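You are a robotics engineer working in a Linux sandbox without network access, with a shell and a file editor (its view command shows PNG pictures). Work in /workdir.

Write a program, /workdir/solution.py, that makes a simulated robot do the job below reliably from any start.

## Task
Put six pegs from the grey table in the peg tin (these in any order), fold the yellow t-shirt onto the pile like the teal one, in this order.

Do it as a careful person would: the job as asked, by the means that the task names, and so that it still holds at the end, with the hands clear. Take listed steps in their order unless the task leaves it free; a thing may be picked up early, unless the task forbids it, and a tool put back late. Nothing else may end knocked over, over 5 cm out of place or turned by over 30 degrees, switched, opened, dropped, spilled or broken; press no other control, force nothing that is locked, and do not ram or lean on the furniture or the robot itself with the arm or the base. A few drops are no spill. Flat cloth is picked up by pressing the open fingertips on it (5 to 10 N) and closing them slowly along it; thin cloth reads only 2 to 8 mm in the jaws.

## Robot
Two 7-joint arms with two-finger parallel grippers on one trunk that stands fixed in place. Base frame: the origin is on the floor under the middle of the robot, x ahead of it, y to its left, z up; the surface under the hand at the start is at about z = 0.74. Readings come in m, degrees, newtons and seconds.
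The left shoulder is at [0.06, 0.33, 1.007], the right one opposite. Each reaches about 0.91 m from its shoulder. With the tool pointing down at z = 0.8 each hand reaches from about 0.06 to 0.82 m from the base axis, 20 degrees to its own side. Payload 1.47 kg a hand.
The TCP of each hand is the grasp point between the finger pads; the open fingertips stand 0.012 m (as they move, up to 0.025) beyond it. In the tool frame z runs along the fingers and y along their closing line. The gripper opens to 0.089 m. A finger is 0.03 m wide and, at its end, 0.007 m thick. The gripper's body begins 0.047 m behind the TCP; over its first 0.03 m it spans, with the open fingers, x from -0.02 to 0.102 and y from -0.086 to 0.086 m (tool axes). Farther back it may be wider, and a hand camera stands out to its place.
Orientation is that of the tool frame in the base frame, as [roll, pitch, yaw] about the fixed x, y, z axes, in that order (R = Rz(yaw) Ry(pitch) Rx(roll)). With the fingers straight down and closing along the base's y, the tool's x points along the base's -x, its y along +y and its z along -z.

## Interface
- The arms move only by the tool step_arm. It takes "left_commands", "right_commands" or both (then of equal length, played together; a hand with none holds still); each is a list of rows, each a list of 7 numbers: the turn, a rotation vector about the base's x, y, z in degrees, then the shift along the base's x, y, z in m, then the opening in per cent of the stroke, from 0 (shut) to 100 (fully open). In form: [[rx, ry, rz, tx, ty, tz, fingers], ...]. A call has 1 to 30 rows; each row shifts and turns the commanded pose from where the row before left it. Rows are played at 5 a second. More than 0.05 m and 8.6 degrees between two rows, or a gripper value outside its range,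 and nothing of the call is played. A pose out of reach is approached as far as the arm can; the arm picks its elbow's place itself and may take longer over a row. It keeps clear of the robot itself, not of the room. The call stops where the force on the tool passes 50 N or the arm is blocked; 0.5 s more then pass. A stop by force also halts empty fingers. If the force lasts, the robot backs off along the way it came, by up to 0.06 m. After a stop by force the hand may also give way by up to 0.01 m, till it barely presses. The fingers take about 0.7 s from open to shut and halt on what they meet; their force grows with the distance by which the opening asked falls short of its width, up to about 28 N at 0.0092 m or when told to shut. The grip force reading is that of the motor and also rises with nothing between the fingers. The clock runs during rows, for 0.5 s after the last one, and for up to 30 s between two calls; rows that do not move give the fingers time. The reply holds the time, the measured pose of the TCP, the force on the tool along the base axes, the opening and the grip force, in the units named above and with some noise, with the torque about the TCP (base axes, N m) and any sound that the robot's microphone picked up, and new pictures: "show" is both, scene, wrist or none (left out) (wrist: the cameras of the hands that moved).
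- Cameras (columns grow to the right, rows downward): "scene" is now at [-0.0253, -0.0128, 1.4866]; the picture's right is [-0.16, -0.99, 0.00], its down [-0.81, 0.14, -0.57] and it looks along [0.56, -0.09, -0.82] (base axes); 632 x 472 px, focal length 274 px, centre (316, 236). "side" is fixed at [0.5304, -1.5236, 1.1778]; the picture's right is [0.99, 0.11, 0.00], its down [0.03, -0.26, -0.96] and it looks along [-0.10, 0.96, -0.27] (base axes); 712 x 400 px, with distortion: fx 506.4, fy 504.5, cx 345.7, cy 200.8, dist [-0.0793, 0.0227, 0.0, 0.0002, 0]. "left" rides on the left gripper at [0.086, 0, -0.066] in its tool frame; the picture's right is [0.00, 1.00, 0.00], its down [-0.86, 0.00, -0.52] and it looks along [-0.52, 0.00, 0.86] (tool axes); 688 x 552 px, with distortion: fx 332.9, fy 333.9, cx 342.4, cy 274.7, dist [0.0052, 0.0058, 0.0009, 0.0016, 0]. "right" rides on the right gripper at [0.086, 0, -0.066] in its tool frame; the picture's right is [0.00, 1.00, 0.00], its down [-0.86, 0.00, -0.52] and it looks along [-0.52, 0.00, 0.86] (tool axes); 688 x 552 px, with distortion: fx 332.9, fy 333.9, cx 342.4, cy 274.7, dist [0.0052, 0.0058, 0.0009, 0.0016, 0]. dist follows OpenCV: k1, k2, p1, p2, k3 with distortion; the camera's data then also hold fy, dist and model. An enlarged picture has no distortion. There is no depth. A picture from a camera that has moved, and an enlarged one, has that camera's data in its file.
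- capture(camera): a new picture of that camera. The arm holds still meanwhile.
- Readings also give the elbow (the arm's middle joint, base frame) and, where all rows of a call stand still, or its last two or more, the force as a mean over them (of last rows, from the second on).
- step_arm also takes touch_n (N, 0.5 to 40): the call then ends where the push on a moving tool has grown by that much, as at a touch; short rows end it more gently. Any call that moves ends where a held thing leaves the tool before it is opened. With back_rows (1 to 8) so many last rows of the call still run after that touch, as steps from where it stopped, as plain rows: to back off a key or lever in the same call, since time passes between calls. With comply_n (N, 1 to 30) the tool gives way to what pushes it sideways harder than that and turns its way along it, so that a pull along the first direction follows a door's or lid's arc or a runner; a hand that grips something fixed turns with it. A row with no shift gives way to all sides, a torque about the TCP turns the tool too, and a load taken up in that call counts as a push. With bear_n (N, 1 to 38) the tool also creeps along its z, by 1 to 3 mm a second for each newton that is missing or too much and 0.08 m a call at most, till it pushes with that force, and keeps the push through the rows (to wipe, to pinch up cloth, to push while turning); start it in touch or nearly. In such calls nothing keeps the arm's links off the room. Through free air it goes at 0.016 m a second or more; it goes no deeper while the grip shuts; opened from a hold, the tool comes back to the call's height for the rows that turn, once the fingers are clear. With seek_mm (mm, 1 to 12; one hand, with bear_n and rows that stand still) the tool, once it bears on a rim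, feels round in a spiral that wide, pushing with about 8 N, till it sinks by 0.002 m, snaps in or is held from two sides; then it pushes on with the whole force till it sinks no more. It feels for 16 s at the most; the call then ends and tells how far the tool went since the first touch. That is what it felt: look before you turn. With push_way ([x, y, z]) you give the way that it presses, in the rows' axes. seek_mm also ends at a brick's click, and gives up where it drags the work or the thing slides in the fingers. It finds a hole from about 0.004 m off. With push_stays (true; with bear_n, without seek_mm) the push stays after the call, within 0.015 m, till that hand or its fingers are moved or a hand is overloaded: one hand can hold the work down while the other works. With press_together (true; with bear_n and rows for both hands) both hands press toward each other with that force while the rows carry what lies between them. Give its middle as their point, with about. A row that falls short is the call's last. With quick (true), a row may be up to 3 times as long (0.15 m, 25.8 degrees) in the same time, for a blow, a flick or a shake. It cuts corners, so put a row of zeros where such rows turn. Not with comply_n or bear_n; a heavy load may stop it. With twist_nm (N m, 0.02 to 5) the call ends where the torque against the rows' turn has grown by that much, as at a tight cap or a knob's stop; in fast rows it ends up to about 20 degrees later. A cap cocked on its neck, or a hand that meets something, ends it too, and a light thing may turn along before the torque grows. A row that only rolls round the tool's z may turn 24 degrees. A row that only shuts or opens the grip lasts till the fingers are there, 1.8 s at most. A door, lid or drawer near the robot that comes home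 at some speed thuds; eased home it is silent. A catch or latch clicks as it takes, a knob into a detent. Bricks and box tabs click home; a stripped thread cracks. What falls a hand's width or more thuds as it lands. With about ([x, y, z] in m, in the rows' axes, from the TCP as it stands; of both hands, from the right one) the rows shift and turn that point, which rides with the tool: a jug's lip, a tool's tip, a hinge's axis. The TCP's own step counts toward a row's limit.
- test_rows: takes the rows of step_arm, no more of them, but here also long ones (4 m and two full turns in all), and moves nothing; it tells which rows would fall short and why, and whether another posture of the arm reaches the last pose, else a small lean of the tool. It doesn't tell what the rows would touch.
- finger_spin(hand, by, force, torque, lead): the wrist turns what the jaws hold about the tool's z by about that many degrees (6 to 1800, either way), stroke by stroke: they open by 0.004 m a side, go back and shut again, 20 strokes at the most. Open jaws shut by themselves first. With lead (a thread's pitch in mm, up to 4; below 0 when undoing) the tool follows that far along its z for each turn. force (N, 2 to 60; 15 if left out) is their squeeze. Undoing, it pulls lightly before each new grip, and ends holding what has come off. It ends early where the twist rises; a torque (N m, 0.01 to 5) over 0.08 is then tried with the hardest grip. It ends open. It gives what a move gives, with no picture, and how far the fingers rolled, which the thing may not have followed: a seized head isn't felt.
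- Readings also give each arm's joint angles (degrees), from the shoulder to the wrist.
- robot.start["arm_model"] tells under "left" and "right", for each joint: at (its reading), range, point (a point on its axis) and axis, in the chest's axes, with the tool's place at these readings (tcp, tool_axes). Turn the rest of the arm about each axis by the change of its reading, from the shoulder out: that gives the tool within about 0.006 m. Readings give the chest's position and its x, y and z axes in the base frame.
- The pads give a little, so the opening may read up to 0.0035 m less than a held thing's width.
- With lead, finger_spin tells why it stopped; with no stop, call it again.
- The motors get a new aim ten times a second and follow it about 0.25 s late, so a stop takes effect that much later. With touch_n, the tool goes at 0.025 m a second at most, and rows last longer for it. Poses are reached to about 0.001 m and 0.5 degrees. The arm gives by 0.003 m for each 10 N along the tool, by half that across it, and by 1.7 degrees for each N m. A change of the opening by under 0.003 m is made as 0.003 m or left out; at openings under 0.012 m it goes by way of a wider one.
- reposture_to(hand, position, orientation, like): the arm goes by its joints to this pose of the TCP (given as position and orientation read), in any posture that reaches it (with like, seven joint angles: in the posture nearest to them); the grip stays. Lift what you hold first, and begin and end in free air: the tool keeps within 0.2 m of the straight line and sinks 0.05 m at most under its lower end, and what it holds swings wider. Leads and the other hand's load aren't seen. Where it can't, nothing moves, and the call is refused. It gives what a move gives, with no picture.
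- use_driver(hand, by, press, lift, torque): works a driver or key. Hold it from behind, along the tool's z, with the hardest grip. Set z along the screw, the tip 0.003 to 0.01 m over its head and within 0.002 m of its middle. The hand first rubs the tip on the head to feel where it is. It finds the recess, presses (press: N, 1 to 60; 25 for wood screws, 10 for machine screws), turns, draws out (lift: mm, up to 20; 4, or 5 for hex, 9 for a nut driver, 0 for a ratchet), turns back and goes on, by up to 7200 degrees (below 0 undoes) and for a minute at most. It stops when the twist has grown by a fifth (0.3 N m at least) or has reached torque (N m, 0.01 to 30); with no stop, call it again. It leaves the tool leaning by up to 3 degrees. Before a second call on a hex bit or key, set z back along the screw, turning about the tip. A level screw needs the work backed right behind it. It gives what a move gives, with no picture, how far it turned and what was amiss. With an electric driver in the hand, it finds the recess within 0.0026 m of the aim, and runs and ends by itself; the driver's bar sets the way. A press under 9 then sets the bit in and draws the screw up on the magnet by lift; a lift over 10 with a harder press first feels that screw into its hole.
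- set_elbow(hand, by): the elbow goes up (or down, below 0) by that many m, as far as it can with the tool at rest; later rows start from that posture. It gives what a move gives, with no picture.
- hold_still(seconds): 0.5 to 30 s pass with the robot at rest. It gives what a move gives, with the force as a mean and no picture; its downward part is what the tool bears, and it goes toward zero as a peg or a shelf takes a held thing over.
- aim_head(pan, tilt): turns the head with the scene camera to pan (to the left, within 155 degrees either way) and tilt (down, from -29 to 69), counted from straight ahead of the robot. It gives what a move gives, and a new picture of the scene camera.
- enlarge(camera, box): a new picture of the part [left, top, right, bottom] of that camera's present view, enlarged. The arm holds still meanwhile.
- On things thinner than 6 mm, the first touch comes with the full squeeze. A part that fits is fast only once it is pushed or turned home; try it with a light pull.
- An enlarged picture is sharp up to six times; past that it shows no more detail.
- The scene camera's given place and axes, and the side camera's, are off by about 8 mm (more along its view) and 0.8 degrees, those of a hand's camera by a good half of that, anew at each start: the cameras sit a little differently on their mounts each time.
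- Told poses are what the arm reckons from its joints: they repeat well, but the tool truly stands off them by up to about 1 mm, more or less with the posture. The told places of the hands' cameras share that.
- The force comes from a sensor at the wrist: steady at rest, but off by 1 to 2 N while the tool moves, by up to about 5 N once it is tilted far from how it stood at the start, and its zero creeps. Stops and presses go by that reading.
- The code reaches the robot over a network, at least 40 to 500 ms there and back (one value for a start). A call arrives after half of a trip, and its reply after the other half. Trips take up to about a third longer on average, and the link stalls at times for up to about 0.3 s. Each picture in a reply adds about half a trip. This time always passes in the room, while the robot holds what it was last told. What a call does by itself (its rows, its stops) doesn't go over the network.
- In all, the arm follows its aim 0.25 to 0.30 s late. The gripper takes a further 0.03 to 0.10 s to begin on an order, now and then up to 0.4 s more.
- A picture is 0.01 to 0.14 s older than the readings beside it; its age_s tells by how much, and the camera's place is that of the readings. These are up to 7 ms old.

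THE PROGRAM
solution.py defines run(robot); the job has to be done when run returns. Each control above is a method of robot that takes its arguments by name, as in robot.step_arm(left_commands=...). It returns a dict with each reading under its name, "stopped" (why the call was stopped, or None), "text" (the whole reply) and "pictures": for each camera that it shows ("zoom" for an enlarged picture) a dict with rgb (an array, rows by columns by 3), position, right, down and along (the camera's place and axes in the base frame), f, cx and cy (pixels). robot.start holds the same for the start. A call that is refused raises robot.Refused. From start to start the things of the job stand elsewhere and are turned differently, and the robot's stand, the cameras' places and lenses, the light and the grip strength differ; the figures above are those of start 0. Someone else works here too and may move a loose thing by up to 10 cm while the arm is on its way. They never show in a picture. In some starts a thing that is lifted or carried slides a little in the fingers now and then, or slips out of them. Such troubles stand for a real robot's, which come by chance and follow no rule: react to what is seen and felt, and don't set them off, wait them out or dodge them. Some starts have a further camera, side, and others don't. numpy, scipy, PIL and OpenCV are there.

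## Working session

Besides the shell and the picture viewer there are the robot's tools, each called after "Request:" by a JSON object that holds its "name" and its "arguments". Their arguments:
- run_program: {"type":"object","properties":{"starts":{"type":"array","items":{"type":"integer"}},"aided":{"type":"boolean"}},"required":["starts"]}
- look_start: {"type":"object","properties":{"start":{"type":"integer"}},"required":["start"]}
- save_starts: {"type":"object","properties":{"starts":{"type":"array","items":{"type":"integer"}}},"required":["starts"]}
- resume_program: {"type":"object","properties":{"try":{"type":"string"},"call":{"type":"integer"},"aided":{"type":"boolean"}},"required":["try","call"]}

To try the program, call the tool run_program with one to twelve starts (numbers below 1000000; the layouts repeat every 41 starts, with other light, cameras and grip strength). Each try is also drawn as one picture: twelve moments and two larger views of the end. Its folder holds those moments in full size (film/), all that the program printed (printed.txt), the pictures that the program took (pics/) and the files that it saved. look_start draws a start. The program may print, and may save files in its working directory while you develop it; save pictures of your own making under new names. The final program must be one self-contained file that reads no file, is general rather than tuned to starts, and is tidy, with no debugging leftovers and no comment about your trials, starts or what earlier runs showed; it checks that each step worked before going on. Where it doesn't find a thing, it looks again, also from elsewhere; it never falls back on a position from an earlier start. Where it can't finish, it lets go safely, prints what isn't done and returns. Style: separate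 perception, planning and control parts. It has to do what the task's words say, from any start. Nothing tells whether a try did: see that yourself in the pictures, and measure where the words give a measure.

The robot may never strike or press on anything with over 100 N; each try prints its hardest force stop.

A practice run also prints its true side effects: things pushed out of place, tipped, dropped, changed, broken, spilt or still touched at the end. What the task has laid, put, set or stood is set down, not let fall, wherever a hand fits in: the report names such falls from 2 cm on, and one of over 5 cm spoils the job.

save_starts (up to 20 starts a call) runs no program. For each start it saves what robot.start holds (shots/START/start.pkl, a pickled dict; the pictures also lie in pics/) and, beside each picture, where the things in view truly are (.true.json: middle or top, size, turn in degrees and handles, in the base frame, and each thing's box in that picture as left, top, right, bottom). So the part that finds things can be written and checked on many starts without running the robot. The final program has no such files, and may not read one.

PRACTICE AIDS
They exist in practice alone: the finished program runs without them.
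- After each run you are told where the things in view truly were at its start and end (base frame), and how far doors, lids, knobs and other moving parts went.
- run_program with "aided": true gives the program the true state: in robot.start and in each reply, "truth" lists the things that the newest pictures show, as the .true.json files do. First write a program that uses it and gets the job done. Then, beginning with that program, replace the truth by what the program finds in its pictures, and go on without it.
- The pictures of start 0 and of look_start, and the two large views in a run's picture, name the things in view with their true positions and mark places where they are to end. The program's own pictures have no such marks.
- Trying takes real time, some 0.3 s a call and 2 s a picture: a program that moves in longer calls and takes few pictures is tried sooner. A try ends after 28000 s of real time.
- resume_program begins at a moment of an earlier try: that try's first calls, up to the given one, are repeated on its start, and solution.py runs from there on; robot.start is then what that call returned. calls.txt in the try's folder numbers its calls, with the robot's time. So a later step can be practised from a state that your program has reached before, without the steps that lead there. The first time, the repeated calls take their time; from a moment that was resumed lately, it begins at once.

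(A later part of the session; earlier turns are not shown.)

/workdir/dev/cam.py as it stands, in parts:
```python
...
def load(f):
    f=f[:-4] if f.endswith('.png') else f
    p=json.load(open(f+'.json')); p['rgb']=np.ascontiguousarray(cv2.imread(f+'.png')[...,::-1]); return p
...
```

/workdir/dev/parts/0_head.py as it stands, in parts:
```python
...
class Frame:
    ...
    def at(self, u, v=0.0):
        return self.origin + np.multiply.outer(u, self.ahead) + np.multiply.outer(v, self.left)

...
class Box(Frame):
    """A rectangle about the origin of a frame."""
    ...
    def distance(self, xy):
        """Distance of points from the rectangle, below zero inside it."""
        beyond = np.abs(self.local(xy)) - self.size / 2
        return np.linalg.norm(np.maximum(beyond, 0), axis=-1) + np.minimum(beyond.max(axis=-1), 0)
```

```bash
cd /workdir; cat dev/base.py; cat dev/e4.py; cat dev/e5.py
```

```text
import time
import numpy as np
import cv2
from scipy.spatial.transform import Rotation as Rot

HANDS = ("left", "right")
SIDE = {"left": 1.0, "right": -1.0}
SHOULDER = {h: np.array([0.06, 0.33 * SIDE[h], 1.007]) for h in HANDS}
DOWN = np.diag([1.0, -1.0, -1.0])
STROKE = 0.0888
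TABLE = 0.74


def wrap(a):
    return (a + 180.0) % 360.0 - 180.0


def unit(deg):
    return np.array([np.cos(np.radians(deg)), np.sin(np.radians(deg))])


def heading(v):
    return float(np.degrees(np.arctan2(v[1], v[0])))


def rotation(yaw, lean):
    tilt = Rot.from_rotvec([lean[1], -lean[0], 0.0], degrees=True)
    return (tilt * Rot.from_euler("z", yaw, degrees=True)).as_matrix() @ DOWN


TIP = 0.0245


def P(xy, z, yaw, lean=(0, 0)):
    """pose of the fingertips: x, y, height over table, yaw, lean x, lean y"""
    return np.array([xy[0], xy[1], TABLE + z, yaw, lean[0], lean[1]], float)


def tcp(pose):
    R = rotation(pose[3], pose[4:6])
    return pose[:3] - TIP * R[:, 2], R


LOG = open("log.txt", "w")


def note(*a):
    print(*a, file=LOG, flush=True)


class Bot:
    def __init__(s, robot):
        s.r = robot
        s.last = robot.start
        s.grip = {h: (100.0 * min(1, s.last[h + "_opening"] / STROKE) if s.last[h + "_finger_force"] < 5 else 0.0) for h in HANDS}
        s.t0 = time.time()

    def frame(s, h):
        return np.array(s.last[h + "_position"]), Rot.from_euler("xyz", s.last[h + "_orientation"], degrees=True).as_matrix()

    def pose(s, h):
        p, R = s.frame(h)
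        z = R[:, 2]
        n = np.hypot(z[0], z[1])
        lean = z[:2] / max(n, 1e-9) * np.degrees(np.arctan2(n, -z[2]))
        yaw = heading((rotation(0, lean) @ DOWN).T @ R[:, 0])
        guess = heading(p - SHOULDER[h]) + SIDE[h] * s.last[h + "_joint angles"][6]
        return np.array([*(p + TIP * z), guess + wrap(yaw - guess), *lean])

    def log(s, tag, hands=HANDS):
        L = s.last
        note(f"[{L['time_s']:.1f}s real {time.time()-s.t0:.0f}] {tag} stop={str(L['stopped'])[:70]}")
        for h in hands:
            q = s.pose(h)
            note("    ", h[0], np.round(q[:3], 4).tolist(), np.round(q[3:], 0).tolist(), "F", L[h + "_ft_force"], "o", L[h + "_opening"], L[h + "_finger_force"], "q", np.round(L[h + "_joint angles"]).astype(int).tolist())

    def step(s, **k):
        s.last = s.r.step_arm(**k)
        for l in s.last["text"].split("\n"):
            if not l.startswith(("time_s", "left_", "right_", "chest", "head pan", "left joints", "right joints")):
                note("   TEXT", s.last["time_s"], l[:400])
        return s.last

    def play(s, paths, **k):
        rows = {}
        for h, path in paths.items():
            p, R = s.frame(h)
            rows[h] = []
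            for pose in path:
                q, Q = tcp(pose)
                if len(pose) > 6:
                    s.grip[h] = float(pose[6])
                rows[h].append([float(v) for v in (*Rot.from_matrix(Q @ R.T).as_rotvec(degrees=True), *(q - p), s.grip[h])])
                p, R = q, Q
        n = len(next(iter(rows.values())))
        for i in range(0, n, 30):
            s.step(**{h + "_commands": r[i:i + 30] for h, r in rows.items()}, **k)
            if s.last["stopped"]:
                break
        return s.last

    def go(s, goals, speed=0.044, **k):
        """goals: hand -> list of waypoints (pose[, grip])."""
        goals = {h: (g if isinstance(g, list) else [g]) for h, g in goals.items()}
        cur = {h: s.pose(h) for h in goals}
        paths = {h: [] for h in goals}
        for j in range(len(next(iter(goals.values())))):
            n = 1
            sp = speed[j] if isinstance(speed, list) else speed
            for h in goals:
                d = goals[h][j][:6] - cur[h]
                n = max(n, int(np.ceil(np.linalg.norm(d[:3]) / sp - 1e-6)), int(np.ceil(np.linalg.norm(d[3:]) / 8.0)))
            for h in goals:
                g = goals[h][j]
                for i in range(1, n + 1):
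                    paths[h].append(np.r_[cur[h] + (g[:6] - cur[h]) * i / n, g[6:]])
                cur[h] = g[:6]
        return s.play(paths, **k)

    def fingers(s, hands, seq, **k):
        for h in hands:
            s.grip[h] = float(seq[-1])
        return s.step(**{h + "_commands": [[0, 0, 0, 0, 0, 0, float(g)] for g in seq] for h in hands}, **k)

    def snap(s, *cams):
        return [s.r.capture(camera=c)["pictures"][c] for c in cams if c != "side" or "side" in HAVE]


HAVE = ["side"]


def G(pose, g):
    return np.r_[pose[:6], g]


def stretch(hand, pose):
    z = rotation(0, pose[4:6])[:, 2]
    d = pose[:3] - 0.2715 * z - SHOULDER[hand]
    along = d @ z
    return np.hypot(along, np.linalg.norm(d - along * z) - 0.076)


def leaned(hand, pose, way=None, limit=0.63, most=70):
    way = pose[:2] - SHOULDER[hand][:2] if way is None else np.array(way, float)
    way = way / np.linalg.norm(way)
    best = None
    for a in range(0, most + 1, 2):
        q = pose.copy()
        q[4:6] += way * a
        if stretch(hand, q) <= limit:
            return q
        if best is None or stretch(hand, q) < stretch(hand, best):
            best = q
    return best
UP = np.array([0, 0, 1.0, 0, 0, 0])
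X, Y = np.array([1.0, 0]), np.array([0, 1.0])


def truth(b, name, cam="scene"):
    r = b.r.capture(camera=cam)
    T = r["truth"]
    T = T["things"] if isinstance(T, dict) else T
    for t in T:
        if t["name"] == name:
            return t


def pinch(b, spots, width=40, press=7, slide=(0, 0)):
    b.go({h: [G(p + 0.05 * UP, width), G(p + 0.012 * UP, width), G(p + 0.003 * UP, width)] for h, p in spots.items()})
    seq = [width, width, width * .75, width * .5, width * .25, 0, 0, 0]
    d = np.array(slide) * width / 100 * STROKE / 8
    rows = [[0, 0, 0, 2e-4 * (-1) ** i + d[0] * (2 <= i < 6), d[1] * (2 <= i < 6), 0, float(g)] for i, g in enumerate(seq)]
    b.step(**{h + "_commands": rows for h in spots}, bear_n=press)
    for h in spots:
        b.grip[h] = 0.0
    b.log("pinch", list(spots))


def under(b, spots, out, drag, V, second):
    pinch(b, spots, V["open"], V["press"], -out * V["slide"] * second)
    top = {"left": V["hemlift"], "right": 0.165}
    def way(u, z):
        return {h: leaned(h, P(p[:2] + out * u[h], z[h], p[3]), (1, 0)) for h, p in spots.items()}
    def peel(z):
        z = {h: min(z, top[h]) for h in spots}
        return way({h: -0.9 * z[h] - 0.01 for h in spots}, z)
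    def at(u, z):
        return way({h: u for h in spots}, {h: z for h in spots})
    w = [at(-0.025, 0.035), peel(0.10), peel(0.165), peel(0.125), peel(0.08), at(-0.045 + drag * .3, 0.045), at(-0.022 + drag * .7, 0.022), at(-0.01 + drag, 0.012)]
    b.go({h: [x[h] for x in w] for h in spots}, speed=[0.044, 0.044, 0.044, 0.03, 0.03, 0.025, 0.025, 0.02])
    b.log("down")
    u = drag - 0.01
    w = [at(u + 0.001, 0.012), at(u + 0.002, 0.013), at(u + 0.003, 0.014), at(u + 0.015, 0.05)]
    b.go({h: [G(x[h], 30) for x in w] for h in spots})


def piletest(b, s, pile):
    a, l = unit(pile[2]), unit(pile[2] + 90)
    def rep(tag):
        b.log(tag, ["right"])
        note(tag, [(t["centre"], t["yaw"], t["tilt"]) for t in (truth(b, n, "right") for n in ("folded teal t-shirt", "folded blue t-shirt")) if t])
    c = pile[:2]
    b.go({"right": leaned("right", P(c, 0.2, pile[2]))})
    rep("start")
    if s == 26:
        p = P(c, 0.05, pile[2])
        b.go({"right": G(p, 100)})
        b.go({"right": p - 0.025 * UP}, speed=0.006, touch_n=2)
        b.log("touch", ["right"])
        b.step(right_commands=[[0, 0, 0, 0, 0, 0, 100]] * 2 + [[0, 0, 0, -0.02, 0, 0, 100]] * 4, bear_n=4)
        b.log("dragged", ["right"])
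        b.step(right_commands=[[0, 0, 4, 0, 0, 0, 100]] * 4, bear_n=4)
        b.log("turned", ["right"])
        b.go({"right": b.pose("right") + 0.15 * UP})
        rep("after")
    else:
        f = lambda u, z: leaned("right", P(c + a * u, z, pile[2]), a)
        b.go({"right": [f(0.16, 0.1), G(f(0.16, 0.0), 100)]})
        b.log("behind", ["right"])
        for u in (0.13, 0.10, 0.07):
            b.go({"right": f(u, 0)}, speed=0.01)
            b.log("push", ["right"])
        b.go({"right": [f(0.09, 0), f(0.09, 0.1), f(0, 0.2)]})
        rep("after")


def run(robot):
    b = Bot(robot)
    s = which(robot)
    V = dict(open=40, press=7, slide=0, hemlift=0.105, W=0.18, drag2=0.0, mid=0.205, open3=40, off=0.06, onpile=0)
    V.update({11: {}, 18: dict(open=55, open3=60), 19: dict(slide=1), 24: dict(open=55, slide=1, open3=60, W=0.17), 29: dict(W=0.165, open3=60, off=0.055),
              40: dict(hemlift=0.165, drag2=0.02, open3=75), 32: dict(press=10, open3=50), 16: dict(press=5, open=50, open3=50, drag2=0.015), 21: dict(onpile=1, open3=60, open=50, slide=1), 13: dict(open=70, slide=1, open3=70)}.get(s, {}))
    note("wall", time.time(), s, V)
    if s in (26, 30):
        return piletest(b, s, np.array({26: [0.751, -0.451, 0], 30: [0.679, -0.493, 3]}[s]))
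    c = np.array(truth(b, "yellow t-shirt")["own_corners"])[:, :2]
    xh, yc = c[:2].mean(0)
    W = V["W"]
    b.go({"left": P((xh + 0.06, yc + 0.05), 0.2, -180), "right": leaned("right", P((xh + 0.36, yc - 0.2), 0.2, 0))})
    under(b, {"left": P((xh + 0.035, yc - W / 2), 0, -180), "right": leaned("right", P((xh + 0.39, yc - W / 2), 0, 0), (1, 0))}, -Y, 0.02, V, 0)
    t = truth(b, "yellow t-shirt")
    note("T1", t)
    y2 = t["own_corners"][0][1] - (0.1665 - W / 2)
    under(b, {"left": P((xh + 0.035, y2), 0, -180), "right": leaned("right", P((xh + 0.39, y2), 0, 0), (1, 0))}, Y, V["drag2"], V, 1)
    b.go({"left": P((xh + 0.05, y2 - 0.05), 0.25, -180), "right": P((xh + 0.3, y2 - 0.3), 0.22, 0)})
    t = truth(b, "yellow t-shirt", "left")
    note("T2", t)
    b.log("strip")
    ym = (max(p[1] for p in t["corners"]) + min(p[1] for p in t["corners"])) / 2
    xm = xh + V["mid"]

    def lay(off, base, a, l, z0, dy):
        pts = [(0.25, 0.26), (0.245, 0.215), (0.165, 0.14), (0.075, 0.06), (0.035, 0.022), (0.018, 0.014)]
        w = [{h: leaned(h, P(base + a * u + l * off[h], z0 + z, yaw[h] + dy, -l * np.sign(off[h]) * 8)) for h in HANDS} for u, z in pts]
        b.go({h: [w[0][h]] for h in HANDS})
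        b.log("over")
        b.snap("scene", "side")
        b.go({h: [x[h] for x in w[1:]] for h in HANDS}, speed=[0.03, 0.036, 0.036, 0.025, 0.02])
        b.log("down")
        e = w[-1]
        b.go({h: [G(e[h] + 0.001 * UP, 30), G(e[h] + 0.002 * UP, 30), G(e[h] + 0.003 * UP, 30), G(e[h] + 0.04 * UP - np.r_[a * 0.02, 0, 0, 0, 0], 30)] for h in HANDS})

    yaw = {"left": 90, "right": -90}
    off = {"left": V["off"], "right": -V["off"]}
    b.go({"left": P((xm, ym + 0.2), 0.2, 90), "right": P((xm, ym - 0.2), 0.2, -90)})
    spots = {h: P((xm, ym + off[h]), 0.002, yaw[h], (0, -8 * SIDE[h])) for h in HANDS}
    pinch(b, spots, V["open3"], V["press"])
    b.go({h: [p + [0, 0, 0.04, 0, 0, 0], leaned(h, p + [0.1, 0, 0.26, 0, 0, 0])] for h, p in spots.items()})
    if V["onpile"]:
        pile = np.array([0.523, -0.259, 4])
        a, l = unit(pile[2]), unit(pile[2] + 90)
        b.go({h: [b.pose(h) + 0.05 * UP] for h in HANDS})
        base = pile[:2] - a * 0.1145
        lay(off, base, a, l, 0.044, pile[2])
    else:
        base = np.array([xh + 0.06, ym])
        lay(off, base, X, Y, 0.0, 0)
    b.go({"left": P((0.4, 0.4), 0.3, 90), "right": P(base + [0.11, 0.0], 0.25, -90, (0, -20))})
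    note("T3", base, truth(b, "yellow t-shirt", "right"))
    b.snap("side")
    b.log("end")
UP = np.array([0, 0, 1.0, 0, 0, 0])
def view(h, xy, yaw, dist, off=0.04, least=0):
    way = np.array(xy) - SHOULDER[h][:2]; way /= np.linalg.norm(way)
    for a in range(least, 70, 2):
        R = rotation(yaw, way * a)
        t = np.r_[xy, TABLE] - dist * R[:, 2] + off * R[:, 0]
        q = np.r_[t, yaw, way * a]
        if stretch(h, q) < 0.62: break
    return q
def az(h, xy): return heading(np.array(xy) - SHOULDER[h][:2])
def run(robot):
    import json
    b = Bot(robot)
    T = {}
    def keep(r, tag):
        t = r["truth"]; t = t["things"] if isinstance(t, dict) else t
        for x in t:
            if x["name"] != "peg": T[x["name"]] = x
        pg = [x for x in t if x["name"] == "peg"]
        if len(pg) >= len(T.get("pegs", [])): T["pegs"] = pg
        note("TRUTH", tag, json.dumps(t))
    def snap(c): keep(robot.capture(camera=c), c)
    keep(robot.start, "start")
    b.log("start")
    b.go({h: P((0.3, 0.55 * SIDE[h]), 0.28, -60 * SIDE[h]) for h in HANDS})
    b.log("park")
    keep(robot.aim_head(pan=0, tilt=52), "head")
    for box in ([0, 80, 316, 330], [316, 80, 632, 330]):
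        robot.enlarge(camera="scene", box=box)
    snap("left"); snap("right")
    c = np.array(T["yellow t-shirt"]["centre"][:2])
    for h in HANDS:
        a = az(h, c)
        for dy, dist, least in ((-90, 0.25, 0), (0, 0.17, 28), (90, 0.25, 0)):
            b.go({h: view(h, c, a + dy * SIDE[h], dist, least=least)}); b.log("cal", [h]); snap(h)
        if h == "left" and "peg tin" in T:
            t = T["peg tin"]; t = (t.get("top") or t["centre"])[:2]
            b.go({h: view(h, t, az(h, t), 0.25, least=15)}); b.log("tin", [h]); snap(h)
        if h == "right" and "folded teal t-shirt" in T:
            t = T["folded teal t-shirt"]["centre"][:2]
            b.go({h: view(h, t, az(h, t), 0.27, least=15)}); b.log("pile", [h]); snap(h)
        for p in T["pegs"]:
            if (p["centre"][1] > c[1]) == (h == "left"):
                xy = p["centre"][:2]; a = az(h, xy)
                b.go({h: view(h, xy, a + (p["yaw"] - a + 90) % 180 - 90, 0.11, 0)}); b.log("peg", [h]); snap(h)
        b.go({h: P((0.3, 0.55 * SIDE[h]), 0.28, -60 * SIDE[h])})
    b.log("end")
```

```bash
cd /workdir; cat dev/mock.py; cat dev/common.py; cat dev/ids.py; cat dev/multi.py; cat dev/t5.py | head -60; python3 -c "
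import json
L=json.load(open('dev/layouts.json'))
print(type(L)); k=list(L)[0] if isinstance(L,dict) else 0
print(json.dumps(L[k])[:2500])"
```

```text
# kinematic stand-in for syntax checks of experiments
import pickle,json,sys,numpy as np,importlib.util
from scipy.spatial.transform import Rotation as Rot
class Mock:
    class Refused(Exception): pass
    def __init__(s,n):
        s.start=pickle.load(open(f'/workdir/shots/{n}/start.pkl','rb')); s.st=dict(s.start)
        s.T=json.load(open(f'/workdir/shots/{n}/pics/000_scene.true.json'))['things']; s.st['truth']=s.T
        s.start['truth']=s.T
    def step_arm(s,**k):
        s.st=dict(s.st); n=0
        for h,sg in (('left',1),('right',-1)):
            rows=k.get(h+'_commands')
            if not rows: continue
            assert len(rows)<=30; n=len(rows)
            p=np.array(s.st[h+'_position']); R=Rot.from_euler('xyz',s.st[h+'_orientation'],degrees=True); q=list(s.st[h+'_joint angles'])
            for r in rows:
                assert np.linalg.norm(r[:3])<=8.6 and np.linalg.norm(r[3:6])<=0.05 and 0<=r[6]<=100,(h,r)
                az=np.degrees(np.arctan2(p[1]-.33*sg,p[0]-.06)); p=p+r[3:6]; R=Rot.from_rotvec(r[:3],degrees=True)*R
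                q[6]+=sg*(r[2]-(np.degrees(np.arctan2(p[1]-.33*sg,p[0]-.06))-az))
                z=R.as_matrix()[:,2]; d=p-0.247*z-[.06,.33*sg,1.007]; al=d@z; st=np.hypot(al,np.linalg.norm(d-al*z)-.076)
                if st>0.645 or abs(q[6])>175: print('   !! reach',h,p.round(3),round(st,3),round(q[6]))
            s.st[h+'_position']=p.round(4).tolist(); s.st[h+'_orientation']=R.as_euler('xyz',degrees=True).tolist(); s.st[h+'_joint angles']=q
        s.st['time_s']+=n*0.2+0.7
        return s.st
    def capture(s,camera): return s.st
    def __getattr__(s,n): return lambda **k: s.st
if __name__=='__main__':
    sp=importlib.util.spec_from_file_location('sol','/workdir/solution.py'); m=importlib.util.module_from_spec(sp); sp.loader.exec_module(m)
    for n in sys.argv[1:]: m.run(Mock(int(n)))
import glob,json,time,pickle,sys
for f in sorted(glob.glob('/workdir/dev/parts/[01]*.py')): exec(open(f).read())
from cam import load
from mont import *
L=json.load(open('/workdir/dev/layouts.json')); M=pickle.load(open('/workdir/dev/mounts.pkl','rb'))
RUNS={int(r.split('start')[1]):r for r in sorted(glob.glob('/workdir/runs/010_*'))}
def views(s,h):
    m=M.get((s,h),np.zeros(6))
    return [View(load(f),m) for f in sorted(glob.glob(f'{RUNS[s]}/pics/*_{h}.png'))]
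import pickle,os,sys
def table(starts):
    T={}
    for s in starts:
        d=pickle.load(open(f'/workdir/shots/{s}/start.pkl','rb'))
        T[(d['pictures']['scene']['f'],*d['head pan, tilt'])]=s
    return "\nIDS = "+repr(T)+"\ndef which(robot):\n    d = robot.start\n    return IDS.get((d['pictures']['scene']['f'], *d['head pan, tilt']))\n"
if __name__=='__main__': print(table([int(a) for a in sys.argv[1:]]))
import sys,glob,os; sys.path.insert(0,'/workdir/dev')
from mont import *
# usage: multi.py runprefix cols width name[:box] [starts...]   name may be glob; index with @n
pre=sys.argv[1]; cols=int(sys.argv[2]); w=int(sys.argv[3]); names=sys.argv[4].split('+'); S=sys.argv[5:]
runs=[f for s in S for f in glob.glob(f'/workdir/runs/{pre}_start{s}')] if S else sorted(glob.glob(f'/workdir/runs/{pre}_start*'))
ims=[]
for run in runs:
  for n in names:
    box=None; idx=None
    if ':' in n: n,b=n.split(':'); box=[int(v) for v in b.split(',')]
    if '@' in n: n,i=n.split('@'); idx=int(i)
    fs=sorted(glob.glob(f'{run}/pics/{n}*.png') or glob.glob(f'{run}/{n}*.png') or glob.glob(f'{run}/{n}*.jpg'))
    if idx is not None: fs=fs[idx:idx+1] if idx>=0 else fs[idx:][:1]
    for f in fs:
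        i=cv2.imread(f)[...,::-1]
        if box: i=i[box[1]:box[3],box[0]:box[2]]
        i=cv2.resize(i,(w,int(i.shape[0]*w/i.shape[1])),interpolation=cv2.INTER_AREA if w<i.shape[1] else cv2.INTER_CUBIC)
        i=np.ascontiguousarray(i); cv2.putText(i,run.split('_start')[1]+' '+os.path.basename(f)[:-4],(4,14),0,0.45,(255,0,255),1)
        ims.append(i)
save('/workdir/dev/m0.png',mont(ims,cols))
exec(open('common.py').read())
ims=[]
def draw(P,box,col):
    c=(P.window.local(box.corners)+P.window.size/2)/P.cell
    cv2.polylines(P.rgb,[np.int32(c[:,::-1].round())],True,col,1)
for s in (21,37):
    T=L[str(s)]; r=views(s,'right'); w=Box(np.array(T['teal'][:2]),T['teal'][2],.3,.3)
    P=Plan(r[5],w,0.032,0.0007); draw(P,Box(w.origin,w.angle,.229,.189),(255,0,0)); ims.append(P.rgb[::-1,::-1])
v=View(load('../runs/009_start21/pics/036_right.png')); w=Box(np.array([.522,-.259]),4,.3,.3)
P=Plan(v,w,0.06,0.0007); draw(P,Box(w.origin,w.angle,.229,.189),(255,0,0)); ims.append(P.rgb[::-1,::-1])
save('m0.png',mont(ims,3))
<class 'dict'>
{"tin": [0.805, 0.388, 11.0], "shirt": [0.576, -0.055, 0.0], "pegs": [[0.658, -0.649, 8.0], [0.393, -0.658, 127.0], [0.378, 0.426, 87.0], [0.621, 0.388, 132.0], [0.458, 0.158, 148.0], [0.394, -0.428, 169.0]], "teal": [0.692, -0.46, 1.0]}
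```

View /workdir/start0/pics/000_scene.png

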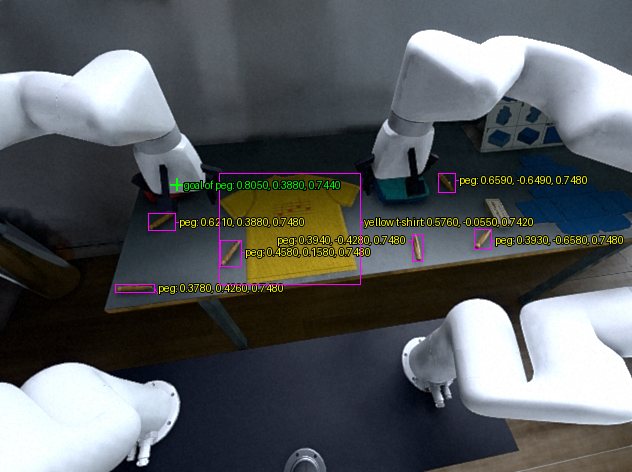

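```bash
cd /workdir; python3 -c "
import json,numpy as np
L=json.load(open('dev/layouts.json'))
for k,T in L.items():
    s=T['shirt'];t=T['teal'];n=T['tin']
    dR=np.hypot(t[0]-.06,t[1]+.33); dL=np.hypot(t[0]-.06,t[1]-.33)
    print(k.rjust(2),'hem %.3f yc %6.3f %2d'%(s[0]-.222,s[1],s[2]),'| pile %.3f %.3f %3d dR %.2f dL %.2f rel %.2f %.2f'%(*t,dR,dL,t[0]-s[0]+.222,t[1]-s[1]),'| tin %.2f %.2f %3d d %.2f'%(*n,np.hypot(n[0]-.06,n[1]-.33)))
"; cat shots/0/pics/000_scene.true.json | head -c 2500; python3 -c "
import pickle
d=pickle.load(open('/workdir/shots/0/start.pkl','rb'))
print([k for k in d]); print(d['arm_model']['left'])"
```

```text
 0 hem 0.354 yc -0.055  0 | pile 0.692 -0.460   1 dR 0.65 dL 1.01 rel 0.34 -0.41 | tin 0.81 0.39  11 d 0.75
 1 hem 0.354 yc  0.045  0 | pile 0.659 -0.348   0 dR 0.60 dL 0.90 rel 0.31 -0.39 | tin 0.88 0.41 -103 d 0.82
 2 hem 0.404 yc  0.095  0 | pile 0.697 -0.297   9 dR 0.64 dL 0.89 rel 0.29 -0.39 | tin 0.76 0.53 -123 d 0.72
 3 hem 0.354 yc -0.005  0 | pile 0.625 -0.407  13 dR 0.57 dL 0.93 rel 0.27 -0.40 | tin 0.83 0.45 -88 d 0.78
 4 hem 0.304 yc -0.055  0 | pile 0.624 -0.449 -10 dR 0.58 dL 0.96 rel 0.32 -0.39 | tin 0.83 0.28  88 d 0.77
 5 hem 0.350 yc  0.004  2 | pile 0.585 -0.385  -1 dR 0.53 dL 0.89 rel 0.24 -0.39 | tin 0.58 0.37 -90 d 0.52
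 6 hem 0.409 yc  0.114 -1 | pile 0.723 -0.290  -5 dR 0.66 dL 0.91 rel 0.31 -0.40 | tin 0.63 0.47 -90 d 0.59
 7 hem 0.304 yc -0.105  0 | pile 0.655 -0.491 -10 dR 0.62 dL 1.01 rel 0.35 -0.39 | tin 0.54 0.30 -84 d 0.48
 8 hem 0.404 yc -0.105  0 | pile 0.669 -0.502   2 dR 0.63 dL 1.03 rel 0.27 -0.40 | tin 0.63 0.27 -90 d 0.57
 9 hem 0.354 yc -0.005  0 | pile 0.629 -0.416 -18 dR 0.58 dL 0.94 rel 0.28 -0.41 | tin 0.76 0.38  -4 d 0.70
{"time_s": 0.0, "things": [{"name": "peg", "centre": [0.659, -0.649, 0.748], "size": [0.098, 0.015, 0.015], "yaw": 8.0, "tilt": 0, "foot_top_z": [0.74, 0.755], "box": [438, 173, 455, 192]}, {"name": "peg tin", "top": [0.805, 0.388, 0.744], "size": [0.154, 0.144], "yaw": 12.0}, {"name": "peg", "centre": [0.393, -0.658, 0.748], "size": [0.098, 0.015, 0.015], "yaw": 127.0, "tilt": 0, "foot_top_z": [0.74, 0.755], "box": [474, 229, 491, 249]}, {"name": "peg", "centre": [0.378, 0.426, 0.748], "size": [0.098, 0.015, 0.015], "yaw": 87.0, "tilt": 0, "foot_top_z": [0.74, 0.755], "box": [115, 284, 154, 292]}, {"name": "peg", "centre": [0.621, 0.388, 0.748], "size": [0.098, 0.015, 0.015], "yaw": 132.0, "tilt": 0, "foot_top_z": [0.74, 0.755], "box": [148, 213, 175, 230]}, {"name": "peg", "centre": [0.458, 0.158, 0.748], "size": [0.098, 0.015, 0.015], "yaw": 148.0, "tilt": 0, "foot_top_z": [0.74, 0.755], "box": [220, 240, 241, 266]}, {"name": "peg", "centre": [0.394, -0.428, 0.748], "size": [0.098, 0.015, 0.015], "yaw": 169.0, "tilt": 0, "foot_top_z": [0.74, 0.755], "box": [412, 234, 422, 261]}, {"name": "yellow t-shirt", "centre": [0.576, -0.055, 0.742], "corners": [[0.344, 0.112, 0.742], [0.345, -0.221, 0.742], [0.691, -0.307, 0.743], [0.691, 0.198, 0.743]], "top_z": 0.748, "own_corners": [[0.344, 0.112, 0.742], [0.345, -0.221, 0.742], [0.691, -0.307, 0.743],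 [0.691, 0.198, 0.743]], "lies_open": 1.0, "neck": [0.779, -0.055, 0.742], "box": [219, 173, 360, 284]}]}['stopped', 'text', 'time_s', 'left_position', 'left_orientation', 'left_ft_force', 'left_moment', 'left_opening', 'left_finger_force', 'left_joint angles', 'left_elbow', 'right_position', 'right_orientation', 'right_ft_force', 'right_moment', 'right_opening', 'right_finger_force', 'right_joint angles', 'right_elbow', 'chest position', 'chest axes', 'head pan, tilt', 'pictures', 'arm_model']
{'at': [39.06, -16.64, -14.79, 122.93, -4.43, 73.21, -153.81], 'range': [[-175.0, 175.0], [-116.0, 118.0], [-175.0, 175.0], [-3.0, 181.0], [-175.0, 175.0], [-95.0, 178.0], [-175.0, 175.0]], 'point': [[0.06, 0.33, 0.0], [0.06, 0.33, 0.0], [-0.0051, 0.3829, 0.2807], [0.0411, 0.3626, 0.2953], [0.3581, 0.2137, 0.2705], [0.3581, 0.2137, 0.2705], [0.4264, 0.1803, 0.1735]], 'axis': [[0.0, 0.0, -1.0], [0.6301, 0.7765, 0.0], [0.2223, -0.1804, -0.9581], [0.4193, 0.9049, -0.0731], [-0.8597, 0.4216, 0.2884], [0.4406, 0.8977, 0.0009], [-0.0009, -0.0006, 1.0]], 'slides': [False, False, False, False, False, False, False], 'tcp': [0.4266, 0.1804, 0.0237], 'tool_axes': [[-1.0, -0.0009, -0.0009], [-0.0009, 1.0, 0.0006], [0.0009, 0.0006, -1.0]]}Traceback (most recent call last):
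  File "<string>", line 5, in <module>
    s=T['shirt'];t=T['teal'];n=T['tin']
                               ~^^^^^^^
KeyError: 'tin'
```

```bash
cd /workdir; python3 -c "
import json,numpy as np
L=json.load(open('dev/layouts.json'))
for k,T in L.items():
    if int(k)<10: continue
    s=T['shirt'];t=T['teal'];n=T.get('tin',[0,0,0])
    dR=np.hypot(t[0]-.06,t[1]+.33); dL=np.hypot(t[0]-.06,t[1]-.33)
    print(k.rjust(2),'%.3f %6.3f %2d'%(s[0]-.222,s[1],s[2]),'| %.3f %.3f %3d dR %.2f dL %.2f rel %.2f %.2f'%(*t,dR,dL,t[0]-s[0]+.222,t[1]-s[1]),'| %.2f %.2f %3d d %.2f'%(*n,np.hypot(n[0]-.06,n[1]-.33)))
"; cat runs/010_start21/calls.txt | head -8; cat runs/009_start21/log.txt | grep -v TRUTH | cut -c1-220 | head -60
```

```text
10 0.294  0.009  0 | 0.656 -0.393   3 dR 0.60 dL 0.94 rel 0.36 -0.40 | 0.00 0.00   0 d 0.34
11 0.254  0.045  0 | 0.587 -0.336  -8 dR 0.53 dL 0.85 rel 0.33 -0.38 | 0.81 0.45 -74 d 0.76
12 0.454 -0.105  0 | 0.817 -0.513  20 dR 0.78 dL 1.13 rel 0.36 -0.41 | 0.74 0.34 -13 d 0.68
13 0.304 -0.005  0 | 0.690 -0.379  -7 dR 0.63 dL 0.95 rel 0.39 -0.37 | 0.53 0.37 -90 d 0.47
14 0.404 -0.005  0 | 0.691 -0.402  -1 dR 0.64 dL 0.97 rel 0.29 -0.40 | 0.72 0.39 -127 d 0.66
15 0.404  0.095  0 | 0.694 -0.320  30 dR 0.63 dL 0.91 rel 0.29 -0.42 | 0.00 0.00   0 d 0.34
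16 0.313  0.018  0 | 0.589 -0.397 -11 dR 0.53 dL 0.90 rel 0.28 -0.42 | 0.00 0.00   0 d 0.34
17 0.354 -0.055  0 | 0.643 -0.473  -5 dR 0.60 dL 0.99 rel 0.29 -0.42 | 0.73 0.34 120 d 0.67
18 0.254  0.045  0 | 0.537 -0.354 -11 dR 0.48 dL 0.83 rel 0.28 -0.40 | 0.77 0.46 117 d 0.72
19 0.254  0.045  0 | 0.547 -0.381 -15 dR 0.49 dL 0.86 rel 0.29 -0.43 | 0.00 0.00   0 d 0.34
20 0.454  0.045  0 | 0.795 -0.356 -20 dR 0.74 dL 1.01 rel 0.34 -0.40 | 0.75 0.42 -96 d 0.70
21 0.246  0.160  0 | 0.523 -0.259   4 dR 0.47 dL 0.75 rel 0.28 -0.42 | 0.72 0.58  57 d 0.71
22 0.454  0.095  0 | 0.766 -0.336   9 dR 0.71 dL 0.97 rel 0.31 -0.43 | 0.77 0.52  -8 d 0.73
23 0.454 -0.055  0 | 0.733 -0.466   0 dR 0.69 dL 1.04 rel 0.28 -0.41 | 0.88 0.36 -118 d 0.82
24 0.254  0.045  0 | 0.619 -0.345   6 dR 0.56 dL 0.88 rel 0.36 -0.39 | 0.74 0.47 -107 d 0.70
25 0.331 -0.052  0 | 0.649 -0.462   9 dR 0.60 dL 0.99 rel 0.32 -0.41 | 0.66 0.36 131 d 0.60
26 0.454 -0.055  0 | 0.751 -0.451   0 dR 0.70 dL 1.04 rel 0.30 -0.40 | 0.77 0.39 -68 d 0.71
27 0.404 -0.055  0 | 0.698 -0.474  13 dR 0.65 dL 1.03 rel 0.29 -0.42 | 0.68 0.34   3 d 0.62
28 0.304 -0.105  0 | 0.562 -0.536  24 dR 0.54 dL 1.00 rel 0.26 -0.43 | 0.56 0.32 108 d 0.50
29 0.254  0.045  0 | 0.609 -0.339 -12 dR 0.55 dL 0.87 rel 0.35 -0.38 | 0.75 0.49 166 d 0.71
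30 0.404 -0.105  0 | 0.679 -0.493   3 dR 0.64 dL 1.03 rel 0.28 -0.39 | 0.85 0.28 124 d 0.79
31 0.292  0.111  0 | 0.585 -0.313  29 dR 0.53 dL 0.83 rel 0.29 -0.42 | 0.63 0.54 -133 d 0.61
32 0.304 -0.005  0 | 0.561 -0.387  -8 dR 0.50 dL 0.87 rel 0.26 -0.38 | 0.80 0.41  74 d 0.75
33 0.354  0.095  0 | 0.617 -0.339   4 dR 0.56 dL 0.87 rel 0.26 -0.43 | 0.61 0.55 -91 d 0.59
34 0.397  0.064  0 | 0.610 -0.345   1 dR 0.55 dL 0.87 rel 0.21 -0.41 | 0.58 0.42 -90 d 0.53
35 0.404  0.095  0 | 0.695 -0.298   0 dR 0.64 dL 0.89 rel 0.29 -0.39 | 0.66 0.54  92 d 0.64
36 0.404 -0.055  0 | 0.638 -0.457  19 dR 0.59 dL 0.98 rel 0.23 -0.40 | 0.77 0.36 -52 d 0.71
37 0.404 -0.005  0 | 0.696 -0.422 -18 dR 0.64 dL 0.98 rel 0.29 -0.42 | 0.94 0.37 -103 d 0.88
38 0.430 -0.039 -1 | 0.713 -0.462  29 dR 0.67 dL 1.03 rel 0.28 -0.42 | 0.86 0.38  87 d 0.80
39 0.354  0.095  0 | 0.667 -0.308   3 dR 0.61 dL 0.88 rel 0.31 -0.40 | 0.76 0.55  81 d 0.74
40 0.254  0.045  0 | 0.510 -0.367   3 dR 0.45 dL 0.83 rel 0.26 -0.41 | 0.55 0.51   5 d 0.52
1 6.6 s step_arm
2 7.5 s step_arm
3 8.7 s aim_head
4 8.8 s enlarge
5 9.0 s enlarge
6 9.1 s capture
7 9.3 s capture
8 12.4 s step_arm
wall 1798119449.7663496 21 {'open': 50, 'press': 7, 'slide': 1, 'hemlift': 0.105, 'W': 0.18, 'drag2': 0.0, 'mid': 0.205, 'open3': 60, 'off': 0.06, 'onpile': 1}
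[20.5s real 230] pinch stop=None
     l [0.2733, 0.069, 0.7428] [-180.0, -0.0, -0.0] F [0.1, -1.0, 6.2] o 0.0041 8.0 q [39, 1, 12, 156, 0, 23, -130]
     r [0.6278, 0.0726, 0.7425] [0.0, 1.0, 1.0] F [-0.2, -0.5, 6.9] o 0.0041 28.0 q [42, 60, -12, 59, 12, 61, 30]
[24.9s real 306] down stop=None
     l [0.2699, 0.0612, 0.7489] [-180.0, -0.0, 0.0] F [0.0, 0.3, 0.1] o 0.0041 8.0 q [40, 0, 12, 155, 0, 25, -128]
     r [0.6245, 0.059, 0.7465] [-0.0, -1.0, -0.0] F [-0.6, 0.5, 0.6] o 0.0041 27.8 q [40, 58, -11, 61, 10, 62, 30]
T1 {'name': 'yellow t-shirt', 'centre': [0.469, 0.161, 0.744], 'corners': [[0.238, 0.295, 0.742], [0.24, 0.037, 0.754], [0.653, 0.039, 0.749], [0.586, 0.379, 0.742]], 'top_z': 0.758, 'own_corners': [[0.238, 0.295, 0.742]
[30.8s real 367] pinch stop=None
     l [0.2733, 0.1954, 0.7427] [-180.0, 0.0, -0.0] F [1.1, 0.9, 4.5] o 0.0037 27.8 q [33, -14, -1, 173, 0, 21, -148]
     r [0.631, 0.1993, 0.7496] [0.0, 31.0, 0.0] F [-0.8, 0.3, 7.1] o 0.0059 3.4 q [63, 66, -26, 61, -2, 36, 56]
[35.1s real 428] down stop=None
     l [0.2697, 0.209, 0.7498] [-180.0, -0.0, -0.0] F [-0.1, -0.7, 1.3] o 0.0037 27.9 q [32, -19, -3, 174, -2, 24, -148]
     r [0.626, 0.207, 0.7499] [-0.0, 26.0, -0.0] F [-1.6, -1.6, 7.2] o 0.0037 27.8 q [59, 68, -21, 52, -1, 45, 54]
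T2 {'name': 'yellow t-shirt', 'centre': [0.469, 0.137, 0.747], 'corners': [[0.241, 0.227, 0.748], [0.245, 0.042, 0.756], [0.656, 0.052, 0.741], [0.663, 0.217, 0.749]], 'top_z': 0.764, 'own_corners': [[0.238, 0.172, 0.742
[39.1s real 455] strip stop=None
     l [0.2873, 0.1681, 0.9907] [-180.0, -0.0, 0.0] F [0.2, -0.1, -0.7] o 0.0263 0.1 q [34, -40, 1, 143, 1, 77, -145]
     r [0.5369, -0.0805, 0.9631] [0.0, 1.0, 0.0] F [0.1, -0.1, 0.3] o 0.0266 0.1 q [48, 13, -22, 99, 5, 69, 24]
[52.7s real 536] pinch stop=None
     l [0.4438, 0.1938, 0.7459] [90.0, 0.0, -8.0] F [0.3, -0.5, 6.0] o 0.007 20.4 q [-29, 13, 44, 145, -4, 23, 107]
     r [0.4431, 0.0764, 0.7464] [-90.0, 0.0, 8.0] F [0.6, 0.5, 7.1] o 0.0085 17.7 q [59, 30, -14, 114, 24, 33, 118]
[59.2s real 618] over stop=None
     l [0.6535, -0.1899, 1.0433] [94.0, 20.0, -25.0] F [0.1, 0.2, -0.5] o 0.007 19.6 q [20, 47, 40, 52, -27, 56, 144]
     r [0.662, -0.3078, 1.044] [-86.0, -1.0, 8.0] F [0.2, 0.0, 0.1] o 0.0081 16.1 q [15, 31, -26, 61, 21, 92, 78]
[63.8s real 691] down stop=None
     l [0.4227, -0.2057, 0.7987] [94.0, 1.0, -8.0] F [0.8, -0.1, 1.2] o 0.007 19.1 q [25, 45, 38, 89, -29, 49, 165]
     r [0.4312, -0.3262, 0.7977] [-86.0, -1.0, 8.0] F [0.6, 0.5, 1.1] o 0.0081 16.5 q [27, -3, -31, 147, 11, 37, 74]
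T3 [ 0.40877892 -0.26698712] {'name': 'yellow t-shirt', 'centre': [0.506, -0.259, 0.797], 'corners': [[0.405, -0.179, 0.795], [0.42, -0.349, 0.796], [0.618, -0.347, 0.787], [0.612, -0.161, 0.786]], 'top_z': 0.819, 'own_c
[68.9s real 724] end stop=None
     l [0.3995, 0.399, 1.0415] [90.0, 0.0, -0.0] F [0.0, 0.2, 0.1] o 0.0259 0.1 q [-25, -26, 10, 126, 5, 80, 73]
     r [0.5189, -0.2661, 0.99] [-90.0, -0.0, -20.0] F [-0.1, -0.4, -0.2] o 0.0266 0.0 q [29, 2, -11, 108, -19, 78, 113]
```

```bash
cd /workdir; ls runs/009_start21/pics | head -30; ls runs/009_start21/film | head -20; python3 -c "
import json,numpy as np,glob
exec(open('dev/parts/0_head.py').read())
L=json.load(open('dev/layouts.json'))
R=[];g=[];
for k,T in L.items():
    s=T['shirt']
    for p in T['pegs']:
        R.append([p[0]-s[0]+.232,p[1]-s[1],p[0],p[1]])
        B=Box(np.array(p[:2]),p[2],.098,.015); pts=B.at(np.linspace(-.015,.015,5))
        d=[Box(np.array(q[:2]),q[2],.098,.015).distance(pts).min() for q in T['pegs'] if q is not p]
        g.append([min(d),Box(np.array(T['teal'][:2]),T['teal'][2],.24,.189).distance(pts).min(), Box(np.array(T['tin'][:2]),T['tin'][2],.16,.15).distance(pts).min() if 'tin' in T else 1])
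R=np.array(R);g=np.array(g)
print(R.min(0).round(2),R.max(0).round(2)); print(np.sort(g,0)[:6].round(3))
"
```

```text
000_left.json
000_left.png
000_right.json
000_right.png
000_scene.json
000_scene.png
000_side.json
000_side.png
001_scene.json
001_scene.png
012_scene.json
012_scene.png
019_left.json
019_left.png
030_scene.json
030_scene.png
031_side.json
031_side.png
036_right.json
036_right.png
037_side.json
037_side.png
00_0s.png
01_0s.png
02_7s.png
03_20s.png
04_26s.png
05_26s.png
06_35s.png
07_46s.png
08_53s.png
09_59s.png
10_65s.png
11_69s.png
[ 0.   -0.7   0.28 -0.7 ] [0.49 0.53 0.88 0.6 ]
[[0.029 0.028 0.04 ]
 [0.031 0.037 0.048]
 [0.037 0.038 0.049]
 [0.038 0.044 0.053]
 [0.04  0.045 0.058]
 [0.04  0.049 0.059]]
```

```bash
cd /workdir; python3 - <<'E'
import cv2,numpy as np
a=cv2.imread('runs/009_start21/pics/031_side.png'); b=cv2.imread('runs/009_start21/pics/037_side.png'); c=cv2.imread('runs/009_start21/pics/036_right.png')
print(a.shape)
f=lambda i:cv2.resize(i[40:330,200:520],None,fx=1.7,fy=1.7,interpolation=cv2.INTER_CUBIC)
cv2.imwrite('dev/m0.png',np.hstack([f(a),f(b),cv2.resize(c,(614,493))]))
E
```

```text
(400, 712, 3)
```

View /workdir/dev/m0.png

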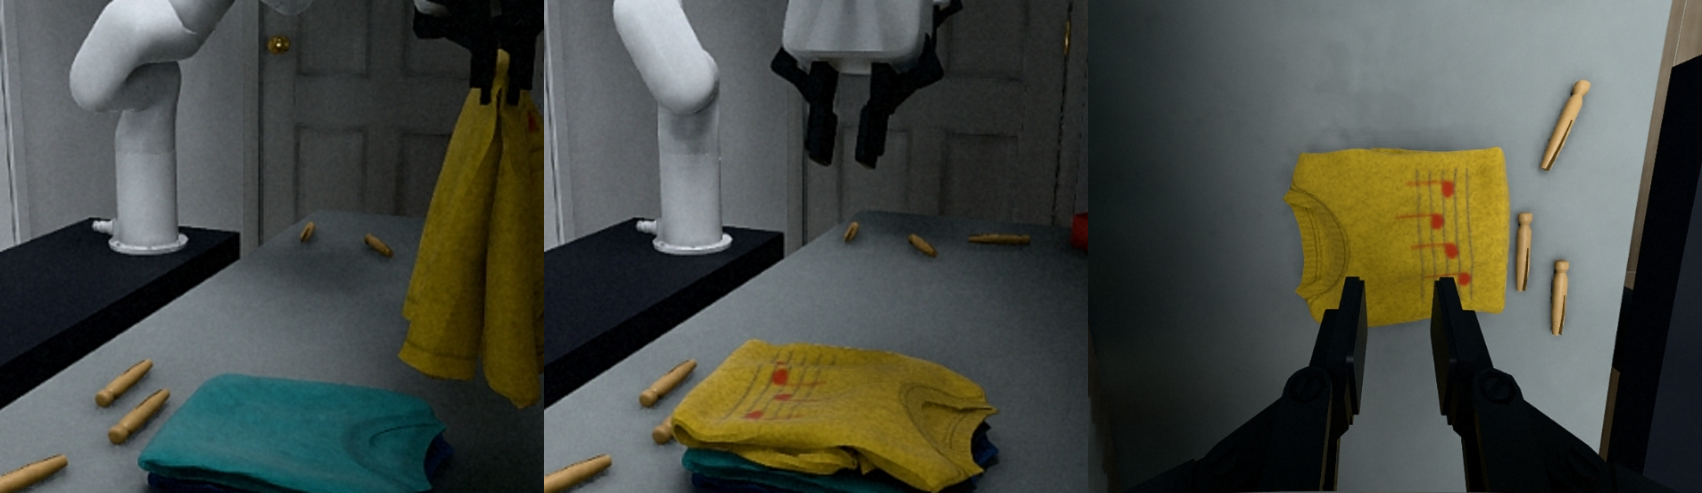

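```bash
cd /workdir; grep -h -o "stop=.*" runs/*/log.txt runs/*/printed.txt 2>/dev/null | sed 's/[0-9.]\+/N/g' | sort | uniq -c | sort -rn | head; grep -h "TEXT" runs/*/log.txt runs/*/printed.txt 2>/dev/null | sed 's/[0-9.-]\+/N/g' | cut -c1-260 | sort | uniq -c | sort -rn | head -12; cat runs/009_start30/log.txt | cut -c1-200; ls runs/009_start30
```

```text
    446 stop=None
      1 stop=stopped in row N (right hand): the force on the tool changed by as much as was asked; the commanded pose now lies on the row's line, as far along as the tool got
      1 stop=stopped in row N (right hand): the force on the tool changed by as muc
      1 stop=stopped in row N (left hand): the force on the tool changed by as much as was asked; the commanded pose now lies on the row's line, as far along as the tool got
      1    TEXT N stopped in row N (right hand): the force on the tool changed by as much as was asked; the commanded pose now lies on the row's line, as far along as the tool got
      1    TEXT N left hand out of reach, approached as far as the arm can: row N (row N: the arm would meet the other arm; short by N m and N degrees)
wall 1798119448.9601858 30 {'open': 40, 'press': 7, 'slide': 0, 'hemlift': 0.105, 'W': 0.18, 'drag2': 0.0, 'mid': 0.205, 'open3': 40, 'off': 0.06, 'onpile': 0}
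[5.2s real 8] start stop=None
     r [0.6788, -0.4945, 0.9395] [3.0, 0.0, 0.0] F [0.2, 0.1, -0.1] o 0.089 0.0 q [137, -44, -132, 66, -31, 82, -3]
start [([0.679, -0.493, 0.771], -87.0, 0), ([0.69, -0.488, 0.75], -90.0, 0)]
[7.8s real 17] behind stop=None
     r [0.8384, -0.4837, 0.7398] [3.0, 22.0, 1.0] F [-0.9, 0.1, -0.7] o 0.089 0.1 q [150, -74, -141, 51, -40, 44, -2]
[9.0s real 19] push stop=None
     r [0.8089, -0.4865, 0.7406] [3.0, 14.0, 0.0] F [0.0, 0.1, -0.2] o 0.089 0.1 q [150, -72, -141, 51, -40, 53, -2]
[10.6s real 24] push stop=None
     r [0.7787, -0.4878, 0.739] [3.0, 8.0, 0.0] F [0.0, -0.2, 0.6] o 0.089 0.1 q [149, -70, -141, 52, -39, 60, -2]
[11.8s real 28] push stop=None
     r [0.7489, -0.4897, 0.7412] [3.0, 2.0, 0.0] F [0.8, 0.0, 0.6] o 0.089 0.2 q [148, -68, -141, 54, -38, 66, -2]
[14.8s real 33] after stop=None
     r [0.6793, -0.4927, 0.9389] [3.0, -0.0, -0.0] F [0.0, 0.0, -0.1] o 0.089 0.1 q [138, -43, -135, 67, -30, 81, -3]
after [([0.614, -0.502, 0.771], -86.0, 0), ([0.627, -0.495, 0.75], -88.0, 0)]
calls.txt
film
film.png
log.txt
pics
printed.txt
solution.py
```

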